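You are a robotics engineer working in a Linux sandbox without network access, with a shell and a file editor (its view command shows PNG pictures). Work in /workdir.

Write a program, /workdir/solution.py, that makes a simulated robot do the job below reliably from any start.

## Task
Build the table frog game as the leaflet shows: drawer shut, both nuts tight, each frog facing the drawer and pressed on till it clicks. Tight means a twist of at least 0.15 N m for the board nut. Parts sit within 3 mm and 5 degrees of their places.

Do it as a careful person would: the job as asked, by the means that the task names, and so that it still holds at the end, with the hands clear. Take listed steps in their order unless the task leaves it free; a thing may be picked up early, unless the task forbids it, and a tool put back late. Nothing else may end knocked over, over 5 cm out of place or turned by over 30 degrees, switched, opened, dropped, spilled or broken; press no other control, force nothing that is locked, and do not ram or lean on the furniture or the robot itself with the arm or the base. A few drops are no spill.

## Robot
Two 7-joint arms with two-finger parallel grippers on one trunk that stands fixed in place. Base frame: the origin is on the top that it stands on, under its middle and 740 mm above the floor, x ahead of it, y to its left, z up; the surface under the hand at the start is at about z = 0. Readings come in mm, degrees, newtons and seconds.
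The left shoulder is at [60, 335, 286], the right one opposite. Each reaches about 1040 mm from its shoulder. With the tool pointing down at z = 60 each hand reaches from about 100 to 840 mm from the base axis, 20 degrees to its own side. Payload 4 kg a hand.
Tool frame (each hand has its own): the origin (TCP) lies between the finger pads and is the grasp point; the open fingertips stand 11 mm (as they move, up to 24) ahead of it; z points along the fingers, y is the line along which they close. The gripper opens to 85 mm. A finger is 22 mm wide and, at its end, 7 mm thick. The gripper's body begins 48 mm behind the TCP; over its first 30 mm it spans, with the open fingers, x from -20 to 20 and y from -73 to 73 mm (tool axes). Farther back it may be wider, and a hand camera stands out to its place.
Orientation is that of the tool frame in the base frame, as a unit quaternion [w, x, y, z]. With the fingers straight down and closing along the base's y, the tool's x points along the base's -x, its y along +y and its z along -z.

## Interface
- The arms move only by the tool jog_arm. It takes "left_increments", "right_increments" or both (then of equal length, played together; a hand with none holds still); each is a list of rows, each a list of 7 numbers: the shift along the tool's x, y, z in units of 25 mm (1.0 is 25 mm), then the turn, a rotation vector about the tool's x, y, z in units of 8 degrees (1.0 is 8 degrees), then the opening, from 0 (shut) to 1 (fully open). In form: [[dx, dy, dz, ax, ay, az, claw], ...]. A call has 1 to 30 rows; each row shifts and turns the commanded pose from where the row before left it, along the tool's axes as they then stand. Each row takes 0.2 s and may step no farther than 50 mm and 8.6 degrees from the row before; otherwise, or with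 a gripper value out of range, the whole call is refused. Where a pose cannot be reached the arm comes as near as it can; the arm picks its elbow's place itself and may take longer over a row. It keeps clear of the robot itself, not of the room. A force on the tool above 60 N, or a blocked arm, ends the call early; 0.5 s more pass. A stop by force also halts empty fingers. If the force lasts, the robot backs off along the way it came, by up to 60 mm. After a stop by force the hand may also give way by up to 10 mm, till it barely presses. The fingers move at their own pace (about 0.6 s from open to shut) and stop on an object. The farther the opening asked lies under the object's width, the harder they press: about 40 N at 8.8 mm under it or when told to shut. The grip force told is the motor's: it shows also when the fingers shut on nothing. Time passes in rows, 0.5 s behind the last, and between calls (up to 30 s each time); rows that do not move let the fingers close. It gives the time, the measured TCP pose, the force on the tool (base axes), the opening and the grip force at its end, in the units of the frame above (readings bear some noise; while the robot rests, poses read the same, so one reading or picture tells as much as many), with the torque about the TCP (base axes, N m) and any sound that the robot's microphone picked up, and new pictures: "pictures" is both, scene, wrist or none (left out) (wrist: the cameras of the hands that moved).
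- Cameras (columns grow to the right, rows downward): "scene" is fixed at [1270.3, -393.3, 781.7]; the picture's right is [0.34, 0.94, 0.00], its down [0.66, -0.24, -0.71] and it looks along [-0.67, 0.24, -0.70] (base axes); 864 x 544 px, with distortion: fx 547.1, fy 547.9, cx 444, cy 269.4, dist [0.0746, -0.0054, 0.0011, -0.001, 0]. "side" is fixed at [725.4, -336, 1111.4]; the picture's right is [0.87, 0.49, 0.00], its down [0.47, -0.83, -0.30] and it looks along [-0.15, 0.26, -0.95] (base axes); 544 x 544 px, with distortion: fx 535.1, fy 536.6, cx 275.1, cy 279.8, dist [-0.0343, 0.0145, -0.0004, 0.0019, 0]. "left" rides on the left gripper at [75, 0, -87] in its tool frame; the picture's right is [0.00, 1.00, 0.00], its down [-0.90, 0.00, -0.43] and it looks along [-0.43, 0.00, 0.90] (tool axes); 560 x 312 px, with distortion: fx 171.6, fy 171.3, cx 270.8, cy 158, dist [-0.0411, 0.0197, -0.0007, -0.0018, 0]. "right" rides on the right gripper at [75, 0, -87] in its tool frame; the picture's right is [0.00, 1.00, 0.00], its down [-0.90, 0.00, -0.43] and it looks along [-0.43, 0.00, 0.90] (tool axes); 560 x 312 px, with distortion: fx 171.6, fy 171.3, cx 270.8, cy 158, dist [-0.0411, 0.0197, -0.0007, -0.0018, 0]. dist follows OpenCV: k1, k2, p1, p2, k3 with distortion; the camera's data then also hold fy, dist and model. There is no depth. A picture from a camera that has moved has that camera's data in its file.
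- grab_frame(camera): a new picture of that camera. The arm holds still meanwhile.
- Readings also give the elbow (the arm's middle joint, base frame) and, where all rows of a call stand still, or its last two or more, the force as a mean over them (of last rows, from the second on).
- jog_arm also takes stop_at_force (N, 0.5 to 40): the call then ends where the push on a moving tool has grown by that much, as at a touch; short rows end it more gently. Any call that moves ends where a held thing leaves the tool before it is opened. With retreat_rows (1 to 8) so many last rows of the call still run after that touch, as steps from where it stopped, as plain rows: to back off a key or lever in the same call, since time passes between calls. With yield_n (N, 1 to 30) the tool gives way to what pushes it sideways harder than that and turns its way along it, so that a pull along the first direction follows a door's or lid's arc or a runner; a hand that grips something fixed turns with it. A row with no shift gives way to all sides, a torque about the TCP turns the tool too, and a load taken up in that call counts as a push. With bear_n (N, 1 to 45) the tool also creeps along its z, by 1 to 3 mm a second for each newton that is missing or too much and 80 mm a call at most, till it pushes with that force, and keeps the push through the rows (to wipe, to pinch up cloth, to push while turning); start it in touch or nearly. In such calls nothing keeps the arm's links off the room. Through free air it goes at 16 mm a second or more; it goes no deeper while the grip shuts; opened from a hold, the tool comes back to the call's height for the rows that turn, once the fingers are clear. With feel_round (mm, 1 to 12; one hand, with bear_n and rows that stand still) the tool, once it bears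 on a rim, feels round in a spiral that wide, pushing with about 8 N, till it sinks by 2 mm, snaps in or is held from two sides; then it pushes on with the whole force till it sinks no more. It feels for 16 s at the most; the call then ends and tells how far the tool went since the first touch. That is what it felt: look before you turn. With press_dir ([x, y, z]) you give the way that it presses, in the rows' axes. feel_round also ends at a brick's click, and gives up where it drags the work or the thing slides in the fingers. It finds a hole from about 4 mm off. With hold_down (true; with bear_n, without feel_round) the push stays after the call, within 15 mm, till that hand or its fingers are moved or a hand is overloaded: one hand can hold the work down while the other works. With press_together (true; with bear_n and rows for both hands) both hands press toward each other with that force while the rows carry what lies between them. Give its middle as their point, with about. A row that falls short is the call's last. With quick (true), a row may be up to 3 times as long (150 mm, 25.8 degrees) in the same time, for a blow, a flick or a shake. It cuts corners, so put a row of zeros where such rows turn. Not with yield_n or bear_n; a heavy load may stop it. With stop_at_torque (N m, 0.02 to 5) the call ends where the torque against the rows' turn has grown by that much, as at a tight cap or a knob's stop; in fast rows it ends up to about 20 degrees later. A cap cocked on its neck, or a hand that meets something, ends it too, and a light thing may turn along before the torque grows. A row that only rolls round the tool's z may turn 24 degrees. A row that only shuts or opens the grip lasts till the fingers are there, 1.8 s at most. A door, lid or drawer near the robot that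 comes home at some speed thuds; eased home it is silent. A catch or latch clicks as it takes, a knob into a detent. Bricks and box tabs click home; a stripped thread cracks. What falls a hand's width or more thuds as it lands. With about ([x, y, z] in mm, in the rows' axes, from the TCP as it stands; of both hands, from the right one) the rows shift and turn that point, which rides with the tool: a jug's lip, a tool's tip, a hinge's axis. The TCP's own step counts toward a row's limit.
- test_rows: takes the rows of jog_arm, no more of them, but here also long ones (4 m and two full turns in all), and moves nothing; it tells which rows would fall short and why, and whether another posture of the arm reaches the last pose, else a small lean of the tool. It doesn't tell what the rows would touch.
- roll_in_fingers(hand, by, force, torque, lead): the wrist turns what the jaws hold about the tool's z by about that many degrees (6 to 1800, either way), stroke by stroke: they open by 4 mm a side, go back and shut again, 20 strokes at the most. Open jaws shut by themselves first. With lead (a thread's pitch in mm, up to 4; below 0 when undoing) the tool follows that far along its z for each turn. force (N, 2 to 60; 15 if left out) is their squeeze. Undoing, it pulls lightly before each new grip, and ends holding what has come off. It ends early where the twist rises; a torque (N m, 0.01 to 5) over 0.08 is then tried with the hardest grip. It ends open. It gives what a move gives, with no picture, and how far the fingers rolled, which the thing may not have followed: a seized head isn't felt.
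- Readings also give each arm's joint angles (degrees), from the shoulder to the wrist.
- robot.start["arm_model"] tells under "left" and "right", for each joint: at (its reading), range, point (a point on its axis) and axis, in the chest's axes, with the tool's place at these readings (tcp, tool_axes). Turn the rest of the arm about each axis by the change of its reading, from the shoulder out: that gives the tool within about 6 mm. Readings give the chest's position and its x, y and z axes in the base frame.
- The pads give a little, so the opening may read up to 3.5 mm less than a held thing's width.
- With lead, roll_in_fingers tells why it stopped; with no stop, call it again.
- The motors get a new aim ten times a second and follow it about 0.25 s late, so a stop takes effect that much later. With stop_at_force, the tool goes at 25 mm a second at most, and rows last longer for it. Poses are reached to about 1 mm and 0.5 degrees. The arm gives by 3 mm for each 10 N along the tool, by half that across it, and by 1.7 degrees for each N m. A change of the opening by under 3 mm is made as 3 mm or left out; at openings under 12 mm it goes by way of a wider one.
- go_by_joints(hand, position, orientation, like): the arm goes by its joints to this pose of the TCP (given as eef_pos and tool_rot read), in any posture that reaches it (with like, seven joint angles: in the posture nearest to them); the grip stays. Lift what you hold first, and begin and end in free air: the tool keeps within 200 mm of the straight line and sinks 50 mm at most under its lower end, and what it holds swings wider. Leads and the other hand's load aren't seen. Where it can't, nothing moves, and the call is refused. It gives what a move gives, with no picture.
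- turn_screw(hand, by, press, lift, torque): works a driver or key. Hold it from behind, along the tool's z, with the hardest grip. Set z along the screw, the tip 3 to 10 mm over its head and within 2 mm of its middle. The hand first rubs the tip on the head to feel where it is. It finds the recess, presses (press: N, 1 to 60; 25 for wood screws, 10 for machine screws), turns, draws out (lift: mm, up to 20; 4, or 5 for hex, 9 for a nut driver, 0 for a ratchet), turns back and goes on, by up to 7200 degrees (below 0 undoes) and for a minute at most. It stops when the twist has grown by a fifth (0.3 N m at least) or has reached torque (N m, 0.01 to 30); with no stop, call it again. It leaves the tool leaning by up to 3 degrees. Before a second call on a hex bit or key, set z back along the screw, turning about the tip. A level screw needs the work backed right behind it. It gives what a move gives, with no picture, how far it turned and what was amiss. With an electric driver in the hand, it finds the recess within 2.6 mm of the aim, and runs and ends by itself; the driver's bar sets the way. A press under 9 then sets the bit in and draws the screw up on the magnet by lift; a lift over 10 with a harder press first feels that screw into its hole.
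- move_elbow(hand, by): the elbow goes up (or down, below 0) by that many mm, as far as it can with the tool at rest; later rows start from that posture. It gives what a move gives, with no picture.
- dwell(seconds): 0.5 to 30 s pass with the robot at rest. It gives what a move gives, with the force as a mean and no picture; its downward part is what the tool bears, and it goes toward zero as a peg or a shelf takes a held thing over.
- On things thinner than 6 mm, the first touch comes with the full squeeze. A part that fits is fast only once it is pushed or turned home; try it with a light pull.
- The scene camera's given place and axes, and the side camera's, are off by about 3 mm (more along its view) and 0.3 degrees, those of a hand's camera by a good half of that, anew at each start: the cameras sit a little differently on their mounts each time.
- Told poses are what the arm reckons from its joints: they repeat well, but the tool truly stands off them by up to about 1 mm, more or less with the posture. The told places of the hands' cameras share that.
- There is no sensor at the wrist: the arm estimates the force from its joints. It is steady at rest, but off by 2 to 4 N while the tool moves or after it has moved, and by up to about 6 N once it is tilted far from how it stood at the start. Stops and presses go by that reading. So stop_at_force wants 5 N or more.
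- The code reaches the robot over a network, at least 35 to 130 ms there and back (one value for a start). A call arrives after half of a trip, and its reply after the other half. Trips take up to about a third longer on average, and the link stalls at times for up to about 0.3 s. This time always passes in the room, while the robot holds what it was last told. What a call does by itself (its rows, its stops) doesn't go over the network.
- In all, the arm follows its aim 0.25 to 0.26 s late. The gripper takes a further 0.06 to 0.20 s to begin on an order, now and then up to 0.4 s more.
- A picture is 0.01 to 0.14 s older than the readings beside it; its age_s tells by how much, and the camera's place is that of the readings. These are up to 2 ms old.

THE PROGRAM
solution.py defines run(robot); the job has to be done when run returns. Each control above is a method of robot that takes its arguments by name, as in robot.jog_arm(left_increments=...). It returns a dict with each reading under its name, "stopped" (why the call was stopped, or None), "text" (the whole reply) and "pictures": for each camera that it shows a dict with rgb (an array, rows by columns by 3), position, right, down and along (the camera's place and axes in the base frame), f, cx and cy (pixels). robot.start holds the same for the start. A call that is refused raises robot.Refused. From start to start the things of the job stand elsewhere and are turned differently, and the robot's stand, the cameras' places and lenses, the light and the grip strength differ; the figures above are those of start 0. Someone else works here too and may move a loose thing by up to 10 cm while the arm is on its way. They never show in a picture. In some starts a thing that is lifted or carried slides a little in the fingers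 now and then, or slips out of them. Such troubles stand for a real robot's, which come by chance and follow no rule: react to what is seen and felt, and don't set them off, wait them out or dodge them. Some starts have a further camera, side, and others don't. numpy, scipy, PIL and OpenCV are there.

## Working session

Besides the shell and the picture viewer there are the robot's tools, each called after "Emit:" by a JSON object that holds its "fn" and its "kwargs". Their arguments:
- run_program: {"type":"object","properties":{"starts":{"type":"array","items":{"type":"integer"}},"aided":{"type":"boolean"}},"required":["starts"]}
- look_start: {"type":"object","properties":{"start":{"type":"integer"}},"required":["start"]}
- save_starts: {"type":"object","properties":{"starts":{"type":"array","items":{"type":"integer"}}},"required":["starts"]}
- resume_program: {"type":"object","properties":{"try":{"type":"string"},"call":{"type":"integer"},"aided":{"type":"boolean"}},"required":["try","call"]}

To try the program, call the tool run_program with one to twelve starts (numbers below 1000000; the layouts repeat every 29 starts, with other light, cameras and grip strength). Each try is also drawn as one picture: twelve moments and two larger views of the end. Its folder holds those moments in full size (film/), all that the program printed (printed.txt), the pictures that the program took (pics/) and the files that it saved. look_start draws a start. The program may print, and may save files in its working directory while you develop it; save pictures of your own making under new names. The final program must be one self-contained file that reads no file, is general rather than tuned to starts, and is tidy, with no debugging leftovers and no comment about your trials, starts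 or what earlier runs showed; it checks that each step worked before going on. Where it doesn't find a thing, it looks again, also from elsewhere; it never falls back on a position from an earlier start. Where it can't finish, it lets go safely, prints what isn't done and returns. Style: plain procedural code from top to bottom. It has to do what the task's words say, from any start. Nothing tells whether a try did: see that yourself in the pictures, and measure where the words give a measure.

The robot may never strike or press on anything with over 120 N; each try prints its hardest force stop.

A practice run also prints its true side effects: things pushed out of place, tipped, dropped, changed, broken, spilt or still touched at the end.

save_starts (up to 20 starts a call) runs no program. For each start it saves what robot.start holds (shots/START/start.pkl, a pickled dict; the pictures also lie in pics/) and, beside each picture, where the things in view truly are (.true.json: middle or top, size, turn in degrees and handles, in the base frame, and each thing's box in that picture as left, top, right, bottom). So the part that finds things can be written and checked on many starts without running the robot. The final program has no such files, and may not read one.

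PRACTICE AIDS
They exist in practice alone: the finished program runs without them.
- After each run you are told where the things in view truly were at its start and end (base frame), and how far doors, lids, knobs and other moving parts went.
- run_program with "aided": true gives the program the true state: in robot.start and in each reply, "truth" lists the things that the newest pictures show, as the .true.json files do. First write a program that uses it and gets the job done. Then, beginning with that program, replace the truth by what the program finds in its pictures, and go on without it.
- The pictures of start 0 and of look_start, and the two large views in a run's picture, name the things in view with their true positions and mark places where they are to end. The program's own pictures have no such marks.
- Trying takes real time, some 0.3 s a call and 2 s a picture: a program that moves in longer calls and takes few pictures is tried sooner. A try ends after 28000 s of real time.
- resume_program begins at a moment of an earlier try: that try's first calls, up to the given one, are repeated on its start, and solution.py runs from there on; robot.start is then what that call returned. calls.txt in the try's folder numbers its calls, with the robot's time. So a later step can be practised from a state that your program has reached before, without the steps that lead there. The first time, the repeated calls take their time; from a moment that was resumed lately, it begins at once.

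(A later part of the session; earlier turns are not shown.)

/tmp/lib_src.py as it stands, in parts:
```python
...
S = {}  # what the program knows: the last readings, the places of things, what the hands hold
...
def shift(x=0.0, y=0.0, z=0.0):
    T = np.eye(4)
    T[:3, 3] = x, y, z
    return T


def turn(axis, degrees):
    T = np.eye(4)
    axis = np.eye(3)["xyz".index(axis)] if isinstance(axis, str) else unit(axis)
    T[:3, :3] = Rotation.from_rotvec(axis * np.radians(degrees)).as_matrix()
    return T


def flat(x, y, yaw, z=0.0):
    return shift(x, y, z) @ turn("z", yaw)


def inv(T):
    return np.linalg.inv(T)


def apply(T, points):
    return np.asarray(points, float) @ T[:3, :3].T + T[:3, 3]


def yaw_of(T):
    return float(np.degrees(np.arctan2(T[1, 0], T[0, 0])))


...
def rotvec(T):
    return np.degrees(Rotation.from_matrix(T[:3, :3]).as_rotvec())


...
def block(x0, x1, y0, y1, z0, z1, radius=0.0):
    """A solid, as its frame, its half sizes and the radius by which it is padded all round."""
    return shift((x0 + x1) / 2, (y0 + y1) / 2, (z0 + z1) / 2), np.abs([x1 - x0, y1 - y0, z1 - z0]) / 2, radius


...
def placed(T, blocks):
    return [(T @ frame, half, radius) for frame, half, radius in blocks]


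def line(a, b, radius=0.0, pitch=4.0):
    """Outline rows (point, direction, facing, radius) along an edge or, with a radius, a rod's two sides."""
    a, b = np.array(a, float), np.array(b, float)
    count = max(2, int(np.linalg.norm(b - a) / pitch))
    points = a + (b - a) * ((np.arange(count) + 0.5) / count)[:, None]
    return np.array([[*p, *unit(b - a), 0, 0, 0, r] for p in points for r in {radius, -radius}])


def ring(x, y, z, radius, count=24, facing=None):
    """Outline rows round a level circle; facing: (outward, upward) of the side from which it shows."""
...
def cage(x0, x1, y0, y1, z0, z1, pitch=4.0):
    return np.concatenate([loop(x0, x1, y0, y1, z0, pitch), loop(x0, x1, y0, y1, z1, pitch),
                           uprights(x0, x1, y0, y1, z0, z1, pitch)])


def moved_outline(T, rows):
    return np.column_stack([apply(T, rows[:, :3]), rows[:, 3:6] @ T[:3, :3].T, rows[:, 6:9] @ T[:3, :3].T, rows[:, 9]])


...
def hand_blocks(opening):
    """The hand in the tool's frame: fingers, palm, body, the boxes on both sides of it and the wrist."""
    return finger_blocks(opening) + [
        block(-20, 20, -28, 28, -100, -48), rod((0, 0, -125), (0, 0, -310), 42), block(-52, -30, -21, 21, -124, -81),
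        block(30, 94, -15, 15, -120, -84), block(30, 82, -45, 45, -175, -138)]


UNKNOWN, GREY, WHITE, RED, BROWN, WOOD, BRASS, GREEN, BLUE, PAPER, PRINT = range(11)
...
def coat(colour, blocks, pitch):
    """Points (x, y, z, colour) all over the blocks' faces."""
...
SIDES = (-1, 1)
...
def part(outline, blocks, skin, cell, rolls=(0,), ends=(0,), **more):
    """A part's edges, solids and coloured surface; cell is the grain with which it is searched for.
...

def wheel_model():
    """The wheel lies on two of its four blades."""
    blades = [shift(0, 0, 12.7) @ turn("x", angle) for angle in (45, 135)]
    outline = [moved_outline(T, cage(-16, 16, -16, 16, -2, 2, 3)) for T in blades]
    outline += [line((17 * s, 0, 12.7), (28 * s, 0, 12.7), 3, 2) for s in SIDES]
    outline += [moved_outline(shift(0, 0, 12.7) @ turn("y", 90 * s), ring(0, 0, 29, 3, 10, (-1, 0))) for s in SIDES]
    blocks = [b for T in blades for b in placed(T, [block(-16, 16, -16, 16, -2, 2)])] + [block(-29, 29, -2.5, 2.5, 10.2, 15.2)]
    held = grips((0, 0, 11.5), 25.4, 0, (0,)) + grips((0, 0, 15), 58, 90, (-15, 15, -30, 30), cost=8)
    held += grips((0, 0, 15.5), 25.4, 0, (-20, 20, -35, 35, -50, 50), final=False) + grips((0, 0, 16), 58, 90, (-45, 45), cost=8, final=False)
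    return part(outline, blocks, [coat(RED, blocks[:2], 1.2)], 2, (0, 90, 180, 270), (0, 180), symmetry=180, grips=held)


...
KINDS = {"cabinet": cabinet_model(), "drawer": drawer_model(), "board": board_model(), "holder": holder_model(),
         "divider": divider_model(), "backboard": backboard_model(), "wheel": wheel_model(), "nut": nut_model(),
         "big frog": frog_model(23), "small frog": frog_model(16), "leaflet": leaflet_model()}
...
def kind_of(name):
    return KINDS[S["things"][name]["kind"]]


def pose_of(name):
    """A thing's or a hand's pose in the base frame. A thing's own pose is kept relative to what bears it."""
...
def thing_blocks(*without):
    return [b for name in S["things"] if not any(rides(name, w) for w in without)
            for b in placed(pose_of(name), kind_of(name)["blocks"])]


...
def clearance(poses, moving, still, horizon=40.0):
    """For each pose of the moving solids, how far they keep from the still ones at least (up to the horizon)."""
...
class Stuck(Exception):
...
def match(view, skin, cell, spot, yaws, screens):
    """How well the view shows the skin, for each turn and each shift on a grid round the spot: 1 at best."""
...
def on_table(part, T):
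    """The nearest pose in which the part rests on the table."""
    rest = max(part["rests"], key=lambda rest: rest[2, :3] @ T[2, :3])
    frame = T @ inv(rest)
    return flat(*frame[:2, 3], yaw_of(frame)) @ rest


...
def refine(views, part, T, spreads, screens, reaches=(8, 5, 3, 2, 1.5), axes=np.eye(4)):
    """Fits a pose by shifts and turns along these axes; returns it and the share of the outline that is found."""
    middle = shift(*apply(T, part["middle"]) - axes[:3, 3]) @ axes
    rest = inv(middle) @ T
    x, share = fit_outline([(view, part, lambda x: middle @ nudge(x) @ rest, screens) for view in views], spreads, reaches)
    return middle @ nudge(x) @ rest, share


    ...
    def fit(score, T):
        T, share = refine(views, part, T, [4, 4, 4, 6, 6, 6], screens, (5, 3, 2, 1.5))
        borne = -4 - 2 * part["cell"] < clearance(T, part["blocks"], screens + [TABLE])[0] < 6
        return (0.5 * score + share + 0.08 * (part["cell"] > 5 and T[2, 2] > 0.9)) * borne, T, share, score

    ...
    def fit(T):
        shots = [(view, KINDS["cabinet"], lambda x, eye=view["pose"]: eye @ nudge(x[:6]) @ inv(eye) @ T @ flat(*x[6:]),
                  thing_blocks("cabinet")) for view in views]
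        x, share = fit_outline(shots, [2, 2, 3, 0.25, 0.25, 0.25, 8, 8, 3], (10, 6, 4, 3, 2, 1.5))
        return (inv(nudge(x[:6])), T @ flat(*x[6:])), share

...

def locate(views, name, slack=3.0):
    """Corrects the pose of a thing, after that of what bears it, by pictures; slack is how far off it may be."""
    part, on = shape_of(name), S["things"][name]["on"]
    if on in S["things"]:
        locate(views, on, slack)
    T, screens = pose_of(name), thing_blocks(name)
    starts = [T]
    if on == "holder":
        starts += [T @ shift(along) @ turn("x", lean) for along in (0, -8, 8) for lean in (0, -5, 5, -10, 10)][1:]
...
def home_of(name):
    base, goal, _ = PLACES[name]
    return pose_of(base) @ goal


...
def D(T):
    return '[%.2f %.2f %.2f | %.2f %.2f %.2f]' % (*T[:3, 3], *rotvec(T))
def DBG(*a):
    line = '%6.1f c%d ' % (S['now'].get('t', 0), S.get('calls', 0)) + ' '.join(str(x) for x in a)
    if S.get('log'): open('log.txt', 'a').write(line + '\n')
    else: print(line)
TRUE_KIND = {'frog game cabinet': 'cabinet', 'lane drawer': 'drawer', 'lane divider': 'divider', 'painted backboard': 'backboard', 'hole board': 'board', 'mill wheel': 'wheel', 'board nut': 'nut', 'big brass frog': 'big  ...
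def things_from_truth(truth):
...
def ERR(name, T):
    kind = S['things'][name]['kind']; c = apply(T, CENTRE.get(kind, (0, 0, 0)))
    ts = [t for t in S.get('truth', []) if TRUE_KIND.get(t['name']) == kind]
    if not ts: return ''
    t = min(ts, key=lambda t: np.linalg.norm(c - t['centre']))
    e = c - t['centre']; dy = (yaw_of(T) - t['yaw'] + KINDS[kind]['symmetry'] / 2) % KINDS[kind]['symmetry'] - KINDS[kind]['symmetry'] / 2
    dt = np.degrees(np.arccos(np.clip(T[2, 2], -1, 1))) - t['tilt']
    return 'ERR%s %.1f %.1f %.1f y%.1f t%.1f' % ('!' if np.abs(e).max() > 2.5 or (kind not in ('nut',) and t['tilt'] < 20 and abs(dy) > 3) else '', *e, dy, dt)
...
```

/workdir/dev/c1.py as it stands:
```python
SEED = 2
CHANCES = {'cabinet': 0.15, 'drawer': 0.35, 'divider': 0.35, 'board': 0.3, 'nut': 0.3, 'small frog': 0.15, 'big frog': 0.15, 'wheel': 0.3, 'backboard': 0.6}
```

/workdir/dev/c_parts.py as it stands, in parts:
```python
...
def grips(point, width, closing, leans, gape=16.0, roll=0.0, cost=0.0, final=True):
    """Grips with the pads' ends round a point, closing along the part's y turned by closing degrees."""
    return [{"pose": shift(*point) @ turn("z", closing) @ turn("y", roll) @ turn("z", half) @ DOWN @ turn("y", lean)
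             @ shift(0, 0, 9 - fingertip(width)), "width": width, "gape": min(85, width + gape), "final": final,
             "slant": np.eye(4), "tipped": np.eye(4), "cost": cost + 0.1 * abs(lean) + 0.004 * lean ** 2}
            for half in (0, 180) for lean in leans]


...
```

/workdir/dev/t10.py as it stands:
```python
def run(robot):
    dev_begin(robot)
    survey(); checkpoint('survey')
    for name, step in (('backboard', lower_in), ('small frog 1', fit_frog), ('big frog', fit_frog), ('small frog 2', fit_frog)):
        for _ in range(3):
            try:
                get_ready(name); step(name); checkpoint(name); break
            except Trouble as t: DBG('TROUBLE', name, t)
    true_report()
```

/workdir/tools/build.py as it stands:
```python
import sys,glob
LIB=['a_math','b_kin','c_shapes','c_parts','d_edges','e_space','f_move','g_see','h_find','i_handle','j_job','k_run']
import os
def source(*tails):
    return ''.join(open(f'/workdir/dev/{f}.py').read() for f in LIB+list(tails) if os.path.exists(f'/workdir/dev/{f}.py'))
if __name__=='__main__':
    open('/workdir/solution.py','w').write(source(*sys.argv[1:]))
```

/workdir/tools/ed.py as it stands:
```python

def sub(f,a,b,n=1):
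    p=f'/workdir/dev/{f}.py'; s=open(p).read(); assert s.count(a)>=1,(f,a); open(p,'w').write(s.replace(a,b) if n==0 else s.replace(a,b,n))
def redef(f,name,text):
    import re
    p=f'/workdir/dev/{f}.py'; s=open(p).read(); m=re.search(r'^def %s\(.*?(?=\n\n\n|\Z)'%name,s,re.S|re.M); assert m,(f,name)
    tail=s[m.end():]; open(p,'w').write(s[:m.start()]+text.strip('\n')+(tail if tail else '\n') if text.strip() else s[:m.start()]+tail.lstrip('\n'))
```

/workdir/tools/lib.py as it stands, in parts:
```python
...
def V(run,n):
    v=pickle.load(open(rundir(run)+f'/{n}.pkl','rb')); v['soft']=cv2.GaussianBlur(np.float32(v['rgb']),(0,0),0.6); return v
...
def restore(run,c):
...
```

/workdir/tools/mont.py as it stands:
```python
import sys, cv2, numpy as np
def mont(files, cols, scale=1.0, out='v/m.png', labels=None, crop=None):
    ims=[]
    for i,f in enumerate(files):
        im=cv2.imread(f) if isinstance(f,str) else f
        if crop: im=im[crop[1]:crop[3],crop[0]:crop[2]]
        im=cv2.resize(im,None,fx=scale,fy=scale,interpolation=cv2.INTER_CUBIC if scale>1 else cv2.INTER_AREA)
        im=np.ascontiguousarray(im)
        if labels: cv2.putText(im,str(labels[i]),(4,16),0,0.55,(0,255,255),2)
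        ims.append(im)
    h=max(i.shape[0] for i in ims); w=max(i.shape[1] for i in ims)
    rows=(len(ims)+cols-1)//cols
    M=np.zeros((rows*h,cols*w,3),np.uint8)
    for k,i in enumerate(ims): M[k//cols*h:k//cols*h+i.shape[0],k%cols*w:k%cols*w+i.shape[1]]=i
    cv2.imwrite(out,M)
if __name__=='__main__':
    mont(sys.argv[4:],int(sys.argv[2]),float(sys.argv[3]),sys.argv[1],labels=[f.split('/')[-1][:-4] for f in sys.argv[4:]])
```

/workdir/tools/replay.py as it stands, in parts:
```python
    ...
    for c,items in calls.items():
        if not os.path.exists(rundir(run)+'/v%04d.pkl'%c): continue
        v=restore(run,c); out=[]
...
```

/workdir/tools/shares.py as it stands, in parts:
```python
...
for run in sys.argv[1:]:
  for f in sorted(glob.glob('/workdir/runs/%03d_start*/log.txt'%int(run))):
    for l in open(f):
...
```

```bash
cd /workdir && sed -n '/^def part/,/^def cabinet/p' dev/c_parts.py | cut -c1-200 | head -30; sed -n '/^def frog_model/,/^def leaflet/p' dev/c_parts.py | cut -c1-220; cat > /tmp/w2.py <<'EOF'
exec(open('/workdir/tools/lib.py').read())
restore('27_19',606); name='wheel'; H=home_of(name)
print([ (n,S['things'][n]['on']) for n in S['things']])
for z in (11.5,13,15,17,19):
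  for roll in (0,10,15):
    for gape in (0,6,10,16):
        g=grips((0,0,z),25.4,0,(0,),gape,roll)[0]
        T=H@g['pose']
        print(z,roll,gape,{n:round(float(clearance(T,hand_blocks(g['gape']),placed(pose_of(n),kind_of(n)['blocks']))[0]),1) for n in ('big frog','board','small frog 1')},end=' | ')
    print()
EOF
python3 /tmp/w2.py | sed "s/'big frog'/B/g; s/'board'/b/g; s/'small frog 1'/s/g"
```

```text
def part(outline, blocks, skin, cell, rolls=(0,), ends=(0,), **more):
    """A part's edges, solids and coloured surface; cell is the grain with which it is searched for.

    It has the same shape when it is rolled about its x, or turned about its z, by any of these angles."""
    skin = np.concatenate(skin)
    middle, colours = (skin[:, :3].min(0) + skin[:, :3].max(0)) / 2, skin[:, 3].astype(int)
    return {"outline": np.concatenate(outline), "blocks": blocks, "skin": skin, "cell": cell, "middle": middle,
            "colour": np.bincount(colours, np.where(colours == BROWN, 1e-3, 1)).argmax(), "palette": EVIDENCE[np.unique(colours)].max(0),
            "flips": [shift(*middle) @ turn("z", end) @ turn("x", roll) @ shift(*-middle) for end in ends for roll in rolls],
            "rests": [np.eye(4)], "symmetry": 360, "round": False, **more}


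def cabinet_model():
def frog_model(radius):
    """On its round foot: the tongue, the body and both jaws, then haunches, eyes, pupils and forelegs."""
    eggs = [egg(0, -11, 26.1, 12.2, 8.1, 6.6), egg(0, 4.1, 12.5, 18, 18.4, 16.1), egg(0, -11.8, 19, 16.2, 14.6, 4.6),
            egg(0, -6.1, 33.7, 16.4, 15.9, 5.5, -35.3)]
    for s in SIDES:
        eggs += [egg(16.2 * s, 6, 7.1, 4.6, 11.5, 8.2), egg(9.7 * s, -3.4, 38.8, 4.5, 4.5, 4.5),
                 egg(10.9 * s, -7.4, 41.1, 2, 2, 2), egg(10.8 * s, -12, 7.8, 3.7, 3.7, 8.9)]
    scale = radius / 23
    eggs = [egg(0, 0, 6, radius, radius, 6)] + [egg(0, 0, 12, scale, scale, scale) @ e for e in eggs]
    outline = [ring(0, 0, z, radius, 32, facing) for z, facing in ((0, (1, 0)), (0, (0, -1)), (12, (1, 0)), (12, (0, 1)))]
    outline += [line((0, 0, 1), (0, 0, 11), radius, 2), ring(0, 0, 0, 3.2, 10, (0, -1))]
    side = 0.55 * radius
    blocks = [block(-side, side, -side, side, 0.45 * radius, 0.45 * radius, 0.45 * radius),
              block(-9 * scale, 9 * scale, -17 * scale, 12 * scale, 12, 12 + 35 * scale, 9 * scale)]
    skin = [coat_round(RED if i == 1 else BRASS, e, 1.3 * scale, i == 0) for i, e in enumerate(eggs)]
    held = [grip for closing in (90, 75, 105) for grip in grips((0, 0, 11.5), 2 * radius, closing, (0,), 9, cost=abs(closing - 90) / 3)]
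    held += grips((0, 0, 14), 2 * radius, 90, (-15, 15, -28, 28), 9, cost=5)
    held = [{**grip, "cost": grip["cost"] + 15 * (grip["pose"][1, 0] > 0)} for grip in held]  # its turn shows best from the front
    rests = [np.eye(4)]
    for spun, tilt in ((0, 85), (52, 91), (-52, 91), (145, 97), (-145, 97), (180, 93), (105, 102.3), (-105, 102.3)):
        rests += [shift(0, 0, radius * np.sin(np.radians(tilt)) + max(0, 0.21 * (tilt - 90))) @ turn("x", tilt) @ turn("z", spun)]
        edge = turn("z", 90 - spun) @ shift(-radius)  # it is stood up by its foot, and let go while it still leans on this edge
        for out, z, roll, lean in ((3, 9.5, 68, 30), (3, 9, 78, 26), (3, 8, 102, 0), (3, 8, 124, 0), (4, 6, 145, 0)):
            held += [{**grip, "tipped": edge @ turn("y", -lean) @ inv(edge)}
                     for grip in grips(apply(edge, (radius + out, 0, z)), 2 * radius, 90 - spun, (0,), 18, roll, final=False)]
    presses = grips((0, 0, 23), 36 * scale, 90, (0, -12, 12), 16)
    return part(outline, blocks, skin, 2.7 * scale, eggs=eggs, round=True, rests=rests, grips=held, presses=presses)


def leaflet_model():
[('leaflet', None), ('cabinet', None), ('holder', None), ('drawer', 'cabinet'), (b, 'cabinet'), ('wheel', None), (B, b), (s, b), ('small frog 2', b), ('nut 1', 'cabinet'), ('nut 2', 'cabinet'), ('divider 1', 'drawer'), ('divider 2', 'drawer'), ('backboard', 'holder')]
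11.5 0 0 {B: 0.4, b: 7.0, s: 40.0} | 11.5 0 6 {B: -0.6, b: 7.9, s: 39.0} | 11.5 0 10 {B: -1.1, b: 9.0, s: 38.2} | 11.5 0 16 {B: -1.8, b: 11.2, s: 37.1} | 
11.5 10 0 {B: -0.6, b: 5.2, s: 40.0} | 11.5 10 6 {B: -1.6, b: 6.3, s: 40.0} | 11.5 10 10 {B: -2.1, b: 7.7, s: 40.0} | 11.5 10 16 {B: -2.8, b: 10.1, s: 38.9} | 
11.5 15 0 {B: -0.9, b: 4.1, s: 40.0} | 11.5 15 6 {B: -1.8, b: 5.5, s: 40.0} | 11.5 15 10 {B: -2.4, b: 7.0, s: 40.0} | 11.5 15 16 {B: -3.0, b: 9.6, s: 38.8} | 
13 0 0 {B: 1.7, b: 7.0, s: 40.0} | 13 0 6 {B: 0.8, b: 7.9, s: 39.5} | 13 0 10 {B: 0.2, b: 9.0, s: 38.8} | 13 0 16 {B: -0.5, b: 11.2, s: 37.8} | 
13 10 0 {B: 0.7, b: 5.4, s: 40.0} | 13 10 6 {B: -0.3, b: 6.5, s: 40.0} | 13 10 10 {B: -0.8, b: 7.8, s: 40.0} | 13 10 16 {B: -1.5, b: 10.2, s: 39.2} | 
13 15 0 {B: 0.4, b: 4.4, s: 40.0} | 13 15 6 {B: -0.5, b: 5.7, s: 40.0} | 13 15 10 {B: -1.1, b: 7.2, s: 40.0} | 13 15 16 {B: -1.8, b: 9.7, s: 39.0} | 
15 0 0 {B: 3.5, b: 7.0, s: 40.0} | 15 0 6 {B: 2.6, b: 7.9, s: 40.0} | 15 0 10 {B: 2.0, b: 9.0, s: 39.6} | 15 0 16 {B: 1.3, b: 11.2, s: 38.7} | 
15 10 0 {B: 2.4, b: 5.6, s: 40.0} | 15 10 6 {B: 1.5, b: 6.7, s: 40.0} | 15 10 10 {B: 1.0, b: 8.0, s: 40.0} | 15 10 16 {B: 0.3, b: 10.4, s: 39.6} | 
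15 15 0 {B: 2.2, b: 5.0, s: 40.0} | 15 15 6 {B: 1.2, b: 6.1, s: 40.0} | 15 15 10 {B: 0.7, b: 7.5, s: 40.0} | 15 15 16 {B: -0.0, b: 10.0, s: 39.5} | 
17 0 0 {B: 5.3, b: 7.0, s: 40.0} | 17 0 6 {B: 4.4, b: 7.9, s: 40.0} | 17 0 10 {B: 3.8, b: 9.0, s: 40.0} | 17 0 16 {B: 3.1, b: 11.2, s: 39.6} | 
17 10 0 {B: 4.2, b: 5.6, s: 40.0} | 17 10 6 {B: 3.3, b: 6.8, s: 40.0} | 17 10 10 {B: 2.7, b: 8.1, s: 40.0} | 17 10 16 {B: 2.0, b: 10.5, s: 40.0} | 
17 15 0 {B: 3.9, b: 5.1, s: 40.0} | 17 15 6 {B: 2.9, b: 6.3, s: 40.0} | 17 15 10 {B: 2.4, b: 7.7, s: 40.0} | 17 15 16 {B: 1.7, b: 10.2, s: 39.6} | 
19 0 0 {B: 7.1, b: 7.0, s: 40.0} | 19 0 6 {B: 6.2, b: 7.9, s: 40.0} | 19 0 10 {B: 5.6, b: 9.0, s: 40.0} | 19 0 16 {B: 4.9, b: 11.2, s: 40.0} | 
19 10 0 {B: 6.0, b: 5.6, s: 40.0} | 19 10 6 {B: 5.0, b: 6.8, s: 40.0} | 19 10 10 {B: 4.5, b: 8.1, s: 40.0} | 19 10 16 {B: 3.8, b: 10.5, s: 40.0} | 
19 15 0 {B: 5.6, b: 5.1, s: 40.0} | 19 15 6 {B: 4.7, b: 6.3, s: 40.0} | 19 15 10 {B: 4.1, b: 7.8, s: 40.0} | 19 15 16 {B: 3.4, b: 10.3, s: 39.6} | 
```

```bash
cd /workdir && cat > /tmp/w3.py <<'EOF'
exec(open('/workdir/tools/lib.py').read())
import re
data=[]
for d in sorted(glob.glob('/workdir/runs/02[2-7]_start*')):
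    if '026' in d: continue
    run=d.split('/')[-1].replace('_start','_'); seen=set()
    for l in open(d+'/log.txt'):
        m=re.match(r'\s*[\d.]+ c(\d+) +(locate|held) wheel ([\d.]+) .*\] +(\d) ERR',l)
        if m and m.group(4)=='1' and m.group(1) not in seen:
            c=int(m.group(1)); seen.add(m.group(1))
            if not os.path.exists(d+'/v%04d.pkl'%c): continue
            v=V(run,'v%04d'%c)
            if 'S' not in v or 'now' not in v: continue
            tr=[t for t in v['S'].get('truth',[]) if t['name']=='mill wheel']
            if tr: data.append((run,c,m.group(2),v['things']['wheel']['on'],tr[0]['tilt']))
pickle.dump(data,open('/tmp/wheel_data.pkl','wb'))
import collections; print(collections.Counter((d[2],d[3]) for d in data))
def model(R=16,t=2,w=16,ar=3,al=29,pitch=3):
    blades = [shift(0, 0, 12.7) @ turn("x", angle) for angle in (45, 135)]
    outline = [moved_outline(T, cage(-w, w, -R, R, -t, t, pitch)) for T in blades]
    outline += [line((17 * s, 0, 12.7), (28 * s, 0, 12.7), ar, 2) for s in SIDES]
    outline += [moved_outline(shift(0, 0, 12.7) @ turn("y", 90 * s), ring(0, 0, al, ar, 10, (-1, 0))) for s in SIDES]
    blocks = [b for T in blades for b in placed(T, [block(-w, w, -R, R, -t, t)])] + [block(-al, al, -2.5, 2.5, 10.2, 15.2)]
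    return {**KINDS['wheel'],'outline':np.concatenate(outline),'blocks':blocks}
held=[d for d in data if d[2]=='held' and (d[4]<3 or d[4]>87)][::2]
views=[]
for run,c,*_ in held:
    v=restore(run,c); views.append((v,pose_of('wheel'),thing_blocks('wheel')))
print(len(views))
for k in [{},{'R':15.5},{'R':16.5},{'t':1.5},{'t':2.5},{'w':15.5},{'w':16.5},{'ar':2.5},{'ar':2.75},{'ar':3.3}]:
    p=model(**k); print(k,np.mean([refine([v],p,T,[2,2,2,4,4,4],sc,(4,3,2,1.5,1.5))[1] for v,T,sc in views]).round(3))
EOF
python3 /tmp/w3.py
```

```text
Counter({('held', 'right'): 126, ('locate', None): 38, ('locate', 'board'): 38, ('held', 'left'): 29})
42
{} 0.758
{'R': 15.5} 0.759
{'R': 16.5} 0.706
{'t': 1.5} 0.698
{'t': 2.5} 0.673
{'w': 15.5} 0.686
{'w': 16.5} 0.809
{'ar': 2.5} 0.745
{'ar': 2.75} 0.754
{'ar': 3.3} 0.728
```

```bash
cd /workdir && sed -i '/^for k in \[{}/,$d' /tmp/w3.py && cat > /tmp/w4.py <<'EOF'
exec(open('/tmp/w3.py').read())
for k in [{'w':16.5},{'w':16.75},{'w':17},{'w':17.25},{'w':17.5},{'w':17,'R':15.75},{'w':17,'R':16.25},{'w':17,'R':16.5},{'w':17,'t':1.8},{'w':17,'t':2.2},{'w':17,'ar':2.8},{'w':17,'ar':3.15}]:
    p=model(**k); r=[refine([v],p,T,[2,2,2,4,4,4],sc,(4,3,2,1.5,1.5)) for v,T,sc in views]
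    e=[apply(T,(0,0,12.7))-[t for t in v['S']['truth'] if t['name']=='mill wheel'][0]['centre'] for (T,_),(v,_,_) in zip(r,views)]
    print(k,np.mean([x[1] for x in r]).round(3),np.mean(e,0),np.std(e,0))
EOF
python3 /tmp/w4.py; python3 -c "
import json,glob
for t in json.load(open(sorted(glob.glob('/workdir/shots/0/pics/*scene*.true.json'))[0]))['things']:
    if 'wheel' in t['name']: print(t)"
```

```text
Counter({('held', 'right'): 126, ('locate', None): 38, ('locate', 'board'): 38, ('held', 'left'): 29})
42
{'w': 16.5} 0.809 [-0.28 -0.31 -0.15] [1.12 1.   1.12]
{'w': 16.75} 0.788 [-0.31 -0.37 -0.35] [1.25 1.12 1.19]
{'w': 17} 0.719 [-0.38 -0.4  -0.08] [1.23 1.15 1.21]
{'w': 17.25} 0.673 [-0.34 -0.44  0.13] [1.21 1.16 1.1 ]
{'w': 17.5} 0.664 [-0.41 -0.42  0.15] [1.21 1.18 1.12]
{'w': 17, 'R': 15.75} 0.705 [-0.31 -0.34  0.38] [1.16 1.14 1.11]
{'w': 17, 'R': 16.25} 0.705 [-0.33 -0.37 -0.42] [1.27 1.23 1.36]
{'w': 17, 'R': 16.5} 0.657 [-0.27 -0.26 -0.4 ] [1.28 1.32 1.27]
{'w': 17, 't': 1.8} 0.718 [-0.37 -0.37 -0.05] [1.19 1.14 1.16]
{'w': 17, 't': 2.2} 0.696 [-0.38 -0.39 -0.06] [1.23 1.16 1.29]
{'w': 17, 'ar': 2.8} 0.71 [-0.34 -0.35 -0.1 ] [1.19 1.12 1.23]
{'w': 17, 'ar': 3.15} 0.711 [-0.37 -0.44 -0.12] [1.24 1.16 1.21]
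{'name': 'mill wheel', 'centre': [561.0, -141.0, 13.0], 'size': [58.0, 25.0, 25.0], 'yaw': -63.0, 'tilt': 0, 'foot_top_z': [0.0, 25.0], 'box': [432, 273, 454, 295]}
```

```bash
cd /workdir && cat > /tmp/e2.py <<'EOF'
exec(open('/workdir/tools/ed.py').read())
redef('c_parts','wheel_model','''
def spun(degrees):
    """A turn of the wheel about its axle."""
    return shift(0, 0, 12.7) @ turn("x", degrees) @ shift(0, 0, -12.7)


def wheel_model():
    """The wheel lies on two of its four blades."""
    blades = [shift(0, 0, 12.7) @ turn("x", angle) for angle in (45, 135)]
    outline = [moved_outline(T, cage(-16.5, 16.5, -16, 16, -2, 2, 3)) for T in blades]
    outline += [line((17 * s, 0, 12.7), (28 * s, 0, 12.7), 3, 2) for s in SIDES]
    outline += [moved_outline(shift(0, 0, 12.7) @ turn("y", 90 * s), ring(0, 0, 29, 3, 10, (-1, 0))) for s in SIDES]
    blocks = [b for T in blades for b in placed(T, [block(-16.5, 16.5, -16, 16, -2, 2)])] + [block(-29, 29, -2.5, 2.5, 10.2, 15.2)]
    held = grips((0, 0, 11.5), 25.4, 0, (0,)) + grips((0, 0, 15), 58, 90, (-15, 15, -30, 30), cost=8)
    held += grips((0, 0, 15.5), 25.4, 0, (-20, 20, -35, 35, -50, 50), final=False)
    held += grips((0, 0, 16), 58, 90, (-45, 45), cost=8, final=False)
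    return part(outline, blocks, [coat(RED, blocks[:2], 1.2)], 2, (0, 90, 180, 270), (0, 180), symmetry=180, grips=held)
''')
sub('i_handle','''def locate(views, name, slack=3.0):''','''def fit_wheel(views, T, spreads):
    """Fits the wheel, which may have spun about its axle; the pose returned has the spin of T."""
    fits = [refine(views, KINDS["wheel"], T @ spun(spin), [*spreads[:3], 8, *spreads[3:]], thing_blocks("wheel"), (4, 3, 2, 1.5, 1.5), T)
            for spin in (0, -15, 15, -30, 30, 45)]
    found, share = max(fits, key=lambda fit: fit[1])
    return found @ spun(-rotvec(inv(T) @ found)[0]), share


def locate(views, name, slack=3.0):''')
EOF
python3 /tmp/e2.py; cat > /tmp/w5.py <<'EOF'
exec(open('/workdir/tools/lib.py').read())
data=pickle.load(open('/tmp/wheel_data.pkl','rb'))
_D=DBG; DBG=lambda *a:None
for run,c,k,on,tilt in data:
    if k=='locate' and on=='board':
        v=restore(run,c)
        try: locate([v],'board')
        except Trouble: print('board lost'); continue
        T=home_of('wheel'); tr=[t for t in v['S']['truth'] if t['name']=='mill wheel'][0]
        if np.linalg.norm(apply(T,(0,0,12.7))-tr['centre'])>12: continue
        U,sh=fit_wheel([v],T,[1.8,1.8,2.5,1.2,1.2])
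        print(run,c,'spin',tilt,'z',tr['centre'][2],'%.2f'%sh,D(inv(T)@U),ERR('wheel',U))
e=[]
for run,c,k,on,tilt in data:
    if k=='locate' and on is None:
        v=restore(run,c); T=on_table(KINDS['wheel'],pose_of('wheel'))
        tr=[t for t in v['S']['truth'] if t['name']=='mill wheel'][0]
        if np.linalg.norm(apply(T,(0,0,12.7))-tr['centre'])>12: continue
        r=[]
        for dy in (0,6,-6):
            U,sh=refine([v],KINDS['wheel'],T@flat(0,0,dy),[3,3,.9,.2,.2,3],thing_blocks('wheel'),(4,3,2,1.5)); r+=[sh,(yaw_of(U)-tr['yaw']+90)%180-90]
        e.append(r)
print(np.array(e))
EOF
python3 /tmp/w5.py
```

```text
022_20 521 spin 9 z 91.0 0.76 [0.28 0.60 -0.14 | 0.00 -0.20 0.29] ERR! -2.6 -1.8 -0.1 y0.4 t-8.8
022_20 524 spin 9 z 91.0 0.81 [1.17 -0.06 -0.20 | -0.00 -0.05 0.14] ERR -1.3 -1.6 -0.1 y0.1 t-8.9
022_20 541 spin 9 z 91.0 0.82 [0.89 0.04 -0.42 | -0.00 -0.22 0.11] ERR -1.5 -1.8 -0.7 y0.1 t-8.8
022_3 519 spin 9 z 91.0 0.88 [0.54 0.33 -0.39 | 0.00 0.14 -0.08] ERR -1.2 -2.2 -0.5 y-0.1 t-8.8
022_3 522 spin 9 z 91.0 0.87 [0.79 0.24 0.13 | 0.00 0.08 -0.14] ERR -1.4 -2.1 0.1 y-0.3 t-8.7
022_3 539 spin 9 z 91.0 0.78 [0.01 0.01 -0.24 | 0.00 -0.08 0.16] ERR -2.3 -1.4 -0.7 y0.1 t-8.1
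022_7 701 spin 9 z 91.0 0.90 [0.35 0.09 -0.44 | 0.00 -0.19 -0.13] ERR -0.6 -1.3 -1.4 y0.4 t-8.8
023_1 555 spin 9 z 91.0 0.86 [-1.65 0.52 -0.19 | 0.00 0.11 -0.20] ERR -0.8 0.1 1.8 y0.6 t-8.5
023_1 558 spin 9 z 91.0 0.78 [-1.16 0.33 0.28 | 0.00 0.03 -0.09] ERR -1.9 1.4 2.0 y0.5 t-8.6
023_1 576 spin 9 z 91.0 0.70 [-0.71 0.00 0.19 | 0.00 -0.03 -0.21] ERR -1.7 0.2 2.3 y0.3 t-8.8
023_1 579 spin 9 z 91.0 0.73 [-0.60 0.20 0.67 | 0.00 -0.01 -0.12] ERR! -1.6 0.6 2.7 y0.4 t-8.6
023_5 534 spin 4 z 91.0 0.70 [0.76 0.21 -0.47 | -0.00 0.03 -0.07] ERR -1.2 -0.5 -0.1 y0.8 t-3.8
023_6 539 spin 5 z 91.0 0.73 [-0.46 0.20 -0.13 | -0.00 0.20 -0.23] ERR -0.1 0.1 1.1 y0.1 t-4.7
025_11 621 spin 9 z 91.0 0.66 [-0.40 0.92 0.09 | 0.00 0.06 -0.10] ERR! 0.1 -1.8 2.7 y-0.3 t-8.0
025_12 740 spin 9 z 91.0 0.69 [0.28 0.78 -0.72 | 0.00 0.05 0.25] ERR -1.1 0.9 0.5 y0.9 t-8.8
025_12 743 spin 9 z 91.0 0.67 [0.32 0.46 -0.38 | 0.00 -0.02 0.04] ERR -0.8 1.2 1.5 y0.7 t-8.6
025_12 761 spin 13 z 91.0 0.76 [0.33 0.15 0.35 | 0.00 0.09 -0.10] ERR -1.1 0.5 2.1 y0.5 t-12.7
025_12 764 spin 13 z 91.0 0.78 [0.49 0.23 0.04 | 0.00 -0.02 0.01] ERR -0.8 0.7 1.6 y0.6 t-12.9
025_13 634 spin 5 z 91.0 0.66 [0.26 -0.97 0.45 | -0.00 0.02 0.13] ERR -1.0 -0.8 1.4 y-1.2 t-4.8
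027_16 681 spin 1 z 91.0 0.82 [0.10 -0.22 0.00 | -0.00 -0.14 0.09] ERR -0.0 1.2 -1.5 y-0.1 t-0.8
027_17 819 spin 9 z 91.0 0.80 [0.39 0.97 0.53 | -0.00 0.05 -0.11] ERR 1.6 1.8 1.0 y-0.6 t-8.9
027_17 824 spin 9 z 91.0 0.92 [-0.08 0.23 -0.99 | -0.00 -0.00 0.24] ERR -0.1 1.3 -0.7 y-0.4 t-8.8
027_17 841 spin 9 z 91.0 0.84 [-0.08 0.00 -0.32 | -0.00 -0.06 0.08] ERR -0.4 0.2 0.3 y-0.6 t-8.9
027_18 645 spin 9 z 91.0 0.86 [0.12 -0.22 -0.11 | -0.00 -0.01 0.17] ERR 1.2 1.2 -0.3 y0.8 t-8.8
027_19 630 spin 5 z 91.0 0.78 [0.23 0.57 -0.45 | -0.00 -0.02 -0.02] ERR -0.1 -0.4 -0.7 y-0.2 t-4.5
027_19 633 spin 5 z 91.0 0.79 [-0.14 -0.17 0.23 | -0.00 -0.04 -0.01] ERR 0.7 -1.3 -0.3 y-0.1 t-4.2
027_19 645 spin 9 z 91.0 0.68 [-1.17 0.09 -0.16 | -0.00 -0.08 0.02] ERR 0.0 -0.6 -0.8 y0.1 t-8.5
027_19 648 spin 9 z 91.0 0.91 [-1.34 0.41 -1.18 | 0.00 -0.15 -0.11] ERR -0.2 -0.8 -2.2 y-0.2 t-8.7
027_19 654 spin 9 z 91.0 0.75 [-1.35 0.27 -0.18 | -0.00 -0.05 0.02] ERR 0.1 -0.4 -0.9 y0.0 t-8.7
027_19 657 spin 9 z 91.0 0.84 [-1.19 -0.13 0.08 | -0.00 -0.08 0.11] ERR 0.6 -1.0 -0.5 y0.1 t-8.7
027_19 669 spin 9 z 91.0 0.66 [-0.80 0.24 0.41 | -0.00 -0.18 -0.11] ERR 0.6 -0.4 -0.4 y-0.0 t-8.7
027_19 672 spin 9 z 91.0 0.78 [-0.91 1.42 -0.63 | -0.00 -0.00 -0.11] ERR -0.6 0.4 -1.0 y-0.0 t-8.8
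027_19 689 spin 9 z 91.0 0.70 [0.13 -0.77 0.81 | -0.00 0.02 -0.06] ERR 0.9 -0.7 0.2 y-0.0 t-8.5
027_20 585 spin 9 z 91.0 0.77 [0.30 -0.14 0.48 | -0.00 -0.03 0.03] ERR -1.9 -2.3 0.1 y-0.5 t-8.5
027_20 588 spin 9 z 91.0 0.70 [0.83 0.07 -0.16 | -0.00 -0.12 0.18] ERR -1.2 -1.6 -0.0 y-0.5 t-8.8
027_21 821 spin 81 z 91.0 0.71 [-0.10 -0.58 -1.24 | 0.00 -0.00 -0.03] ERR 0.9 -0.3 -0.0 y-1.1 t-80.2
027_21 824 spin 81 z 91.0 0.65 [-0.60 -1.56 -0.26 | 0.00 0.02 -0.14] ERR -0.7 -0.2 1.1 y-1.1 t-80.3
027_21 933 spin 81 z 91.0 0.76 [1.38 0.39 -0.89 | 0.00 0.04 -0.14] ERR 1.0 -0.4 -0.4 y-0.1 t-79.6
[[ 0.83  0.32  0.8   1.72  0.61 -5.98]
 [ 0.86  1.    0.89  2.42  0.85 -0.09]
 [ 0.67 -0.49  0.65  1.45  0.46 -6.78]
 [ 0.66 -0.12  0.6   2.55  0.62 -4.  ]
 [ 0.64  0.22  0.59  4.19  0.6  -2.5 ]
 [ 0.73  0.09  0.67  2.44  0.68 -2.64]
 [ 0.7  -0.08  0.74  2.8   0.78 -3.15]
 [ 0.63  1.78  0.58  4.93  0.63 -1.57]
 [ 0.76 -1.28  0.72  1.21  0.69 -2.71]
 [ 0.63  0.59  0.57  3.16  0.56 -3.74]
 [ 0.52 -0.09  0.74  3.33  0.74 -3.27]
 [ 0.77 -0.44  0.58  3.09  0.87 -1.49]
 [ 0.79 -0.52  0.72  1.37  0.78 -2.59]
 [ 0.7  -1.15  0.64  1.7   0.62 -2.67]
 [ 0.55  0.21  0.58  3.48  0.58 -3.42]
 [ 0.61  0.37  0.56  3.01  0.56 -2.11]
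 [ 0.58  1.93  0.59  3.67  0.45 -6.75]
 [ 0.75 -0.84  0.62  3.18  0.54 -6.06]
 [ 0.61 -0.05  0.49  7.95  0.7  -2.23]
 [ 0.68 -0.67  0.7   0.92  0.54 -4.38]
 [ 0.72 -0.1   0.65  3.22  0.65 -2.1 ]
 [ 0.91  0.48  0.87  1.41  0.84 -1.46]
 [ 0.64 -0.03  0.58  3.36  0.54 -3.72]
 [ 0.84  0.43  0.82  2.18  0.66 -2.55]
 [ 0.69 -0.97  0.66  0.81  0.49 -5.79]
 [ 0.77  0.78  0.66  1.67  0.58 -4.18]
 [ 0.69  0.76  0.64  2.26  0.63 -1.54]
 [ 0.6   0.31  0.58  3.62  0.47 -3.81]
 [ 0.78  0.45  0.78  2.56  0.83 -1.41]
 [ 0.79 -0.88  0.72  1.78  0.74 -2.56]
 [ 0.7  -0.24  0.82  1.73  0.82 -1.37]
 [ 0.66 -1.01  0.58  2.18  0.64 -3.74]
 [ 0.64  0.87  0.63  3.44  0.53 -2.67]
 [ 0.64 -0.36  0.57  2.34  0.56 -3.85]
 [ 0.74  0.2   0.71  2.8   0.71 -3.33]
 [ 0.76  0.36  0.6   2.82  0.73 -2.28]
 [ 0.85  0.22  0.83  1.17  0.87 -1.4 ]
 [ 0.62  0.05  0.63  2.28  0.6  -3.66]]
```

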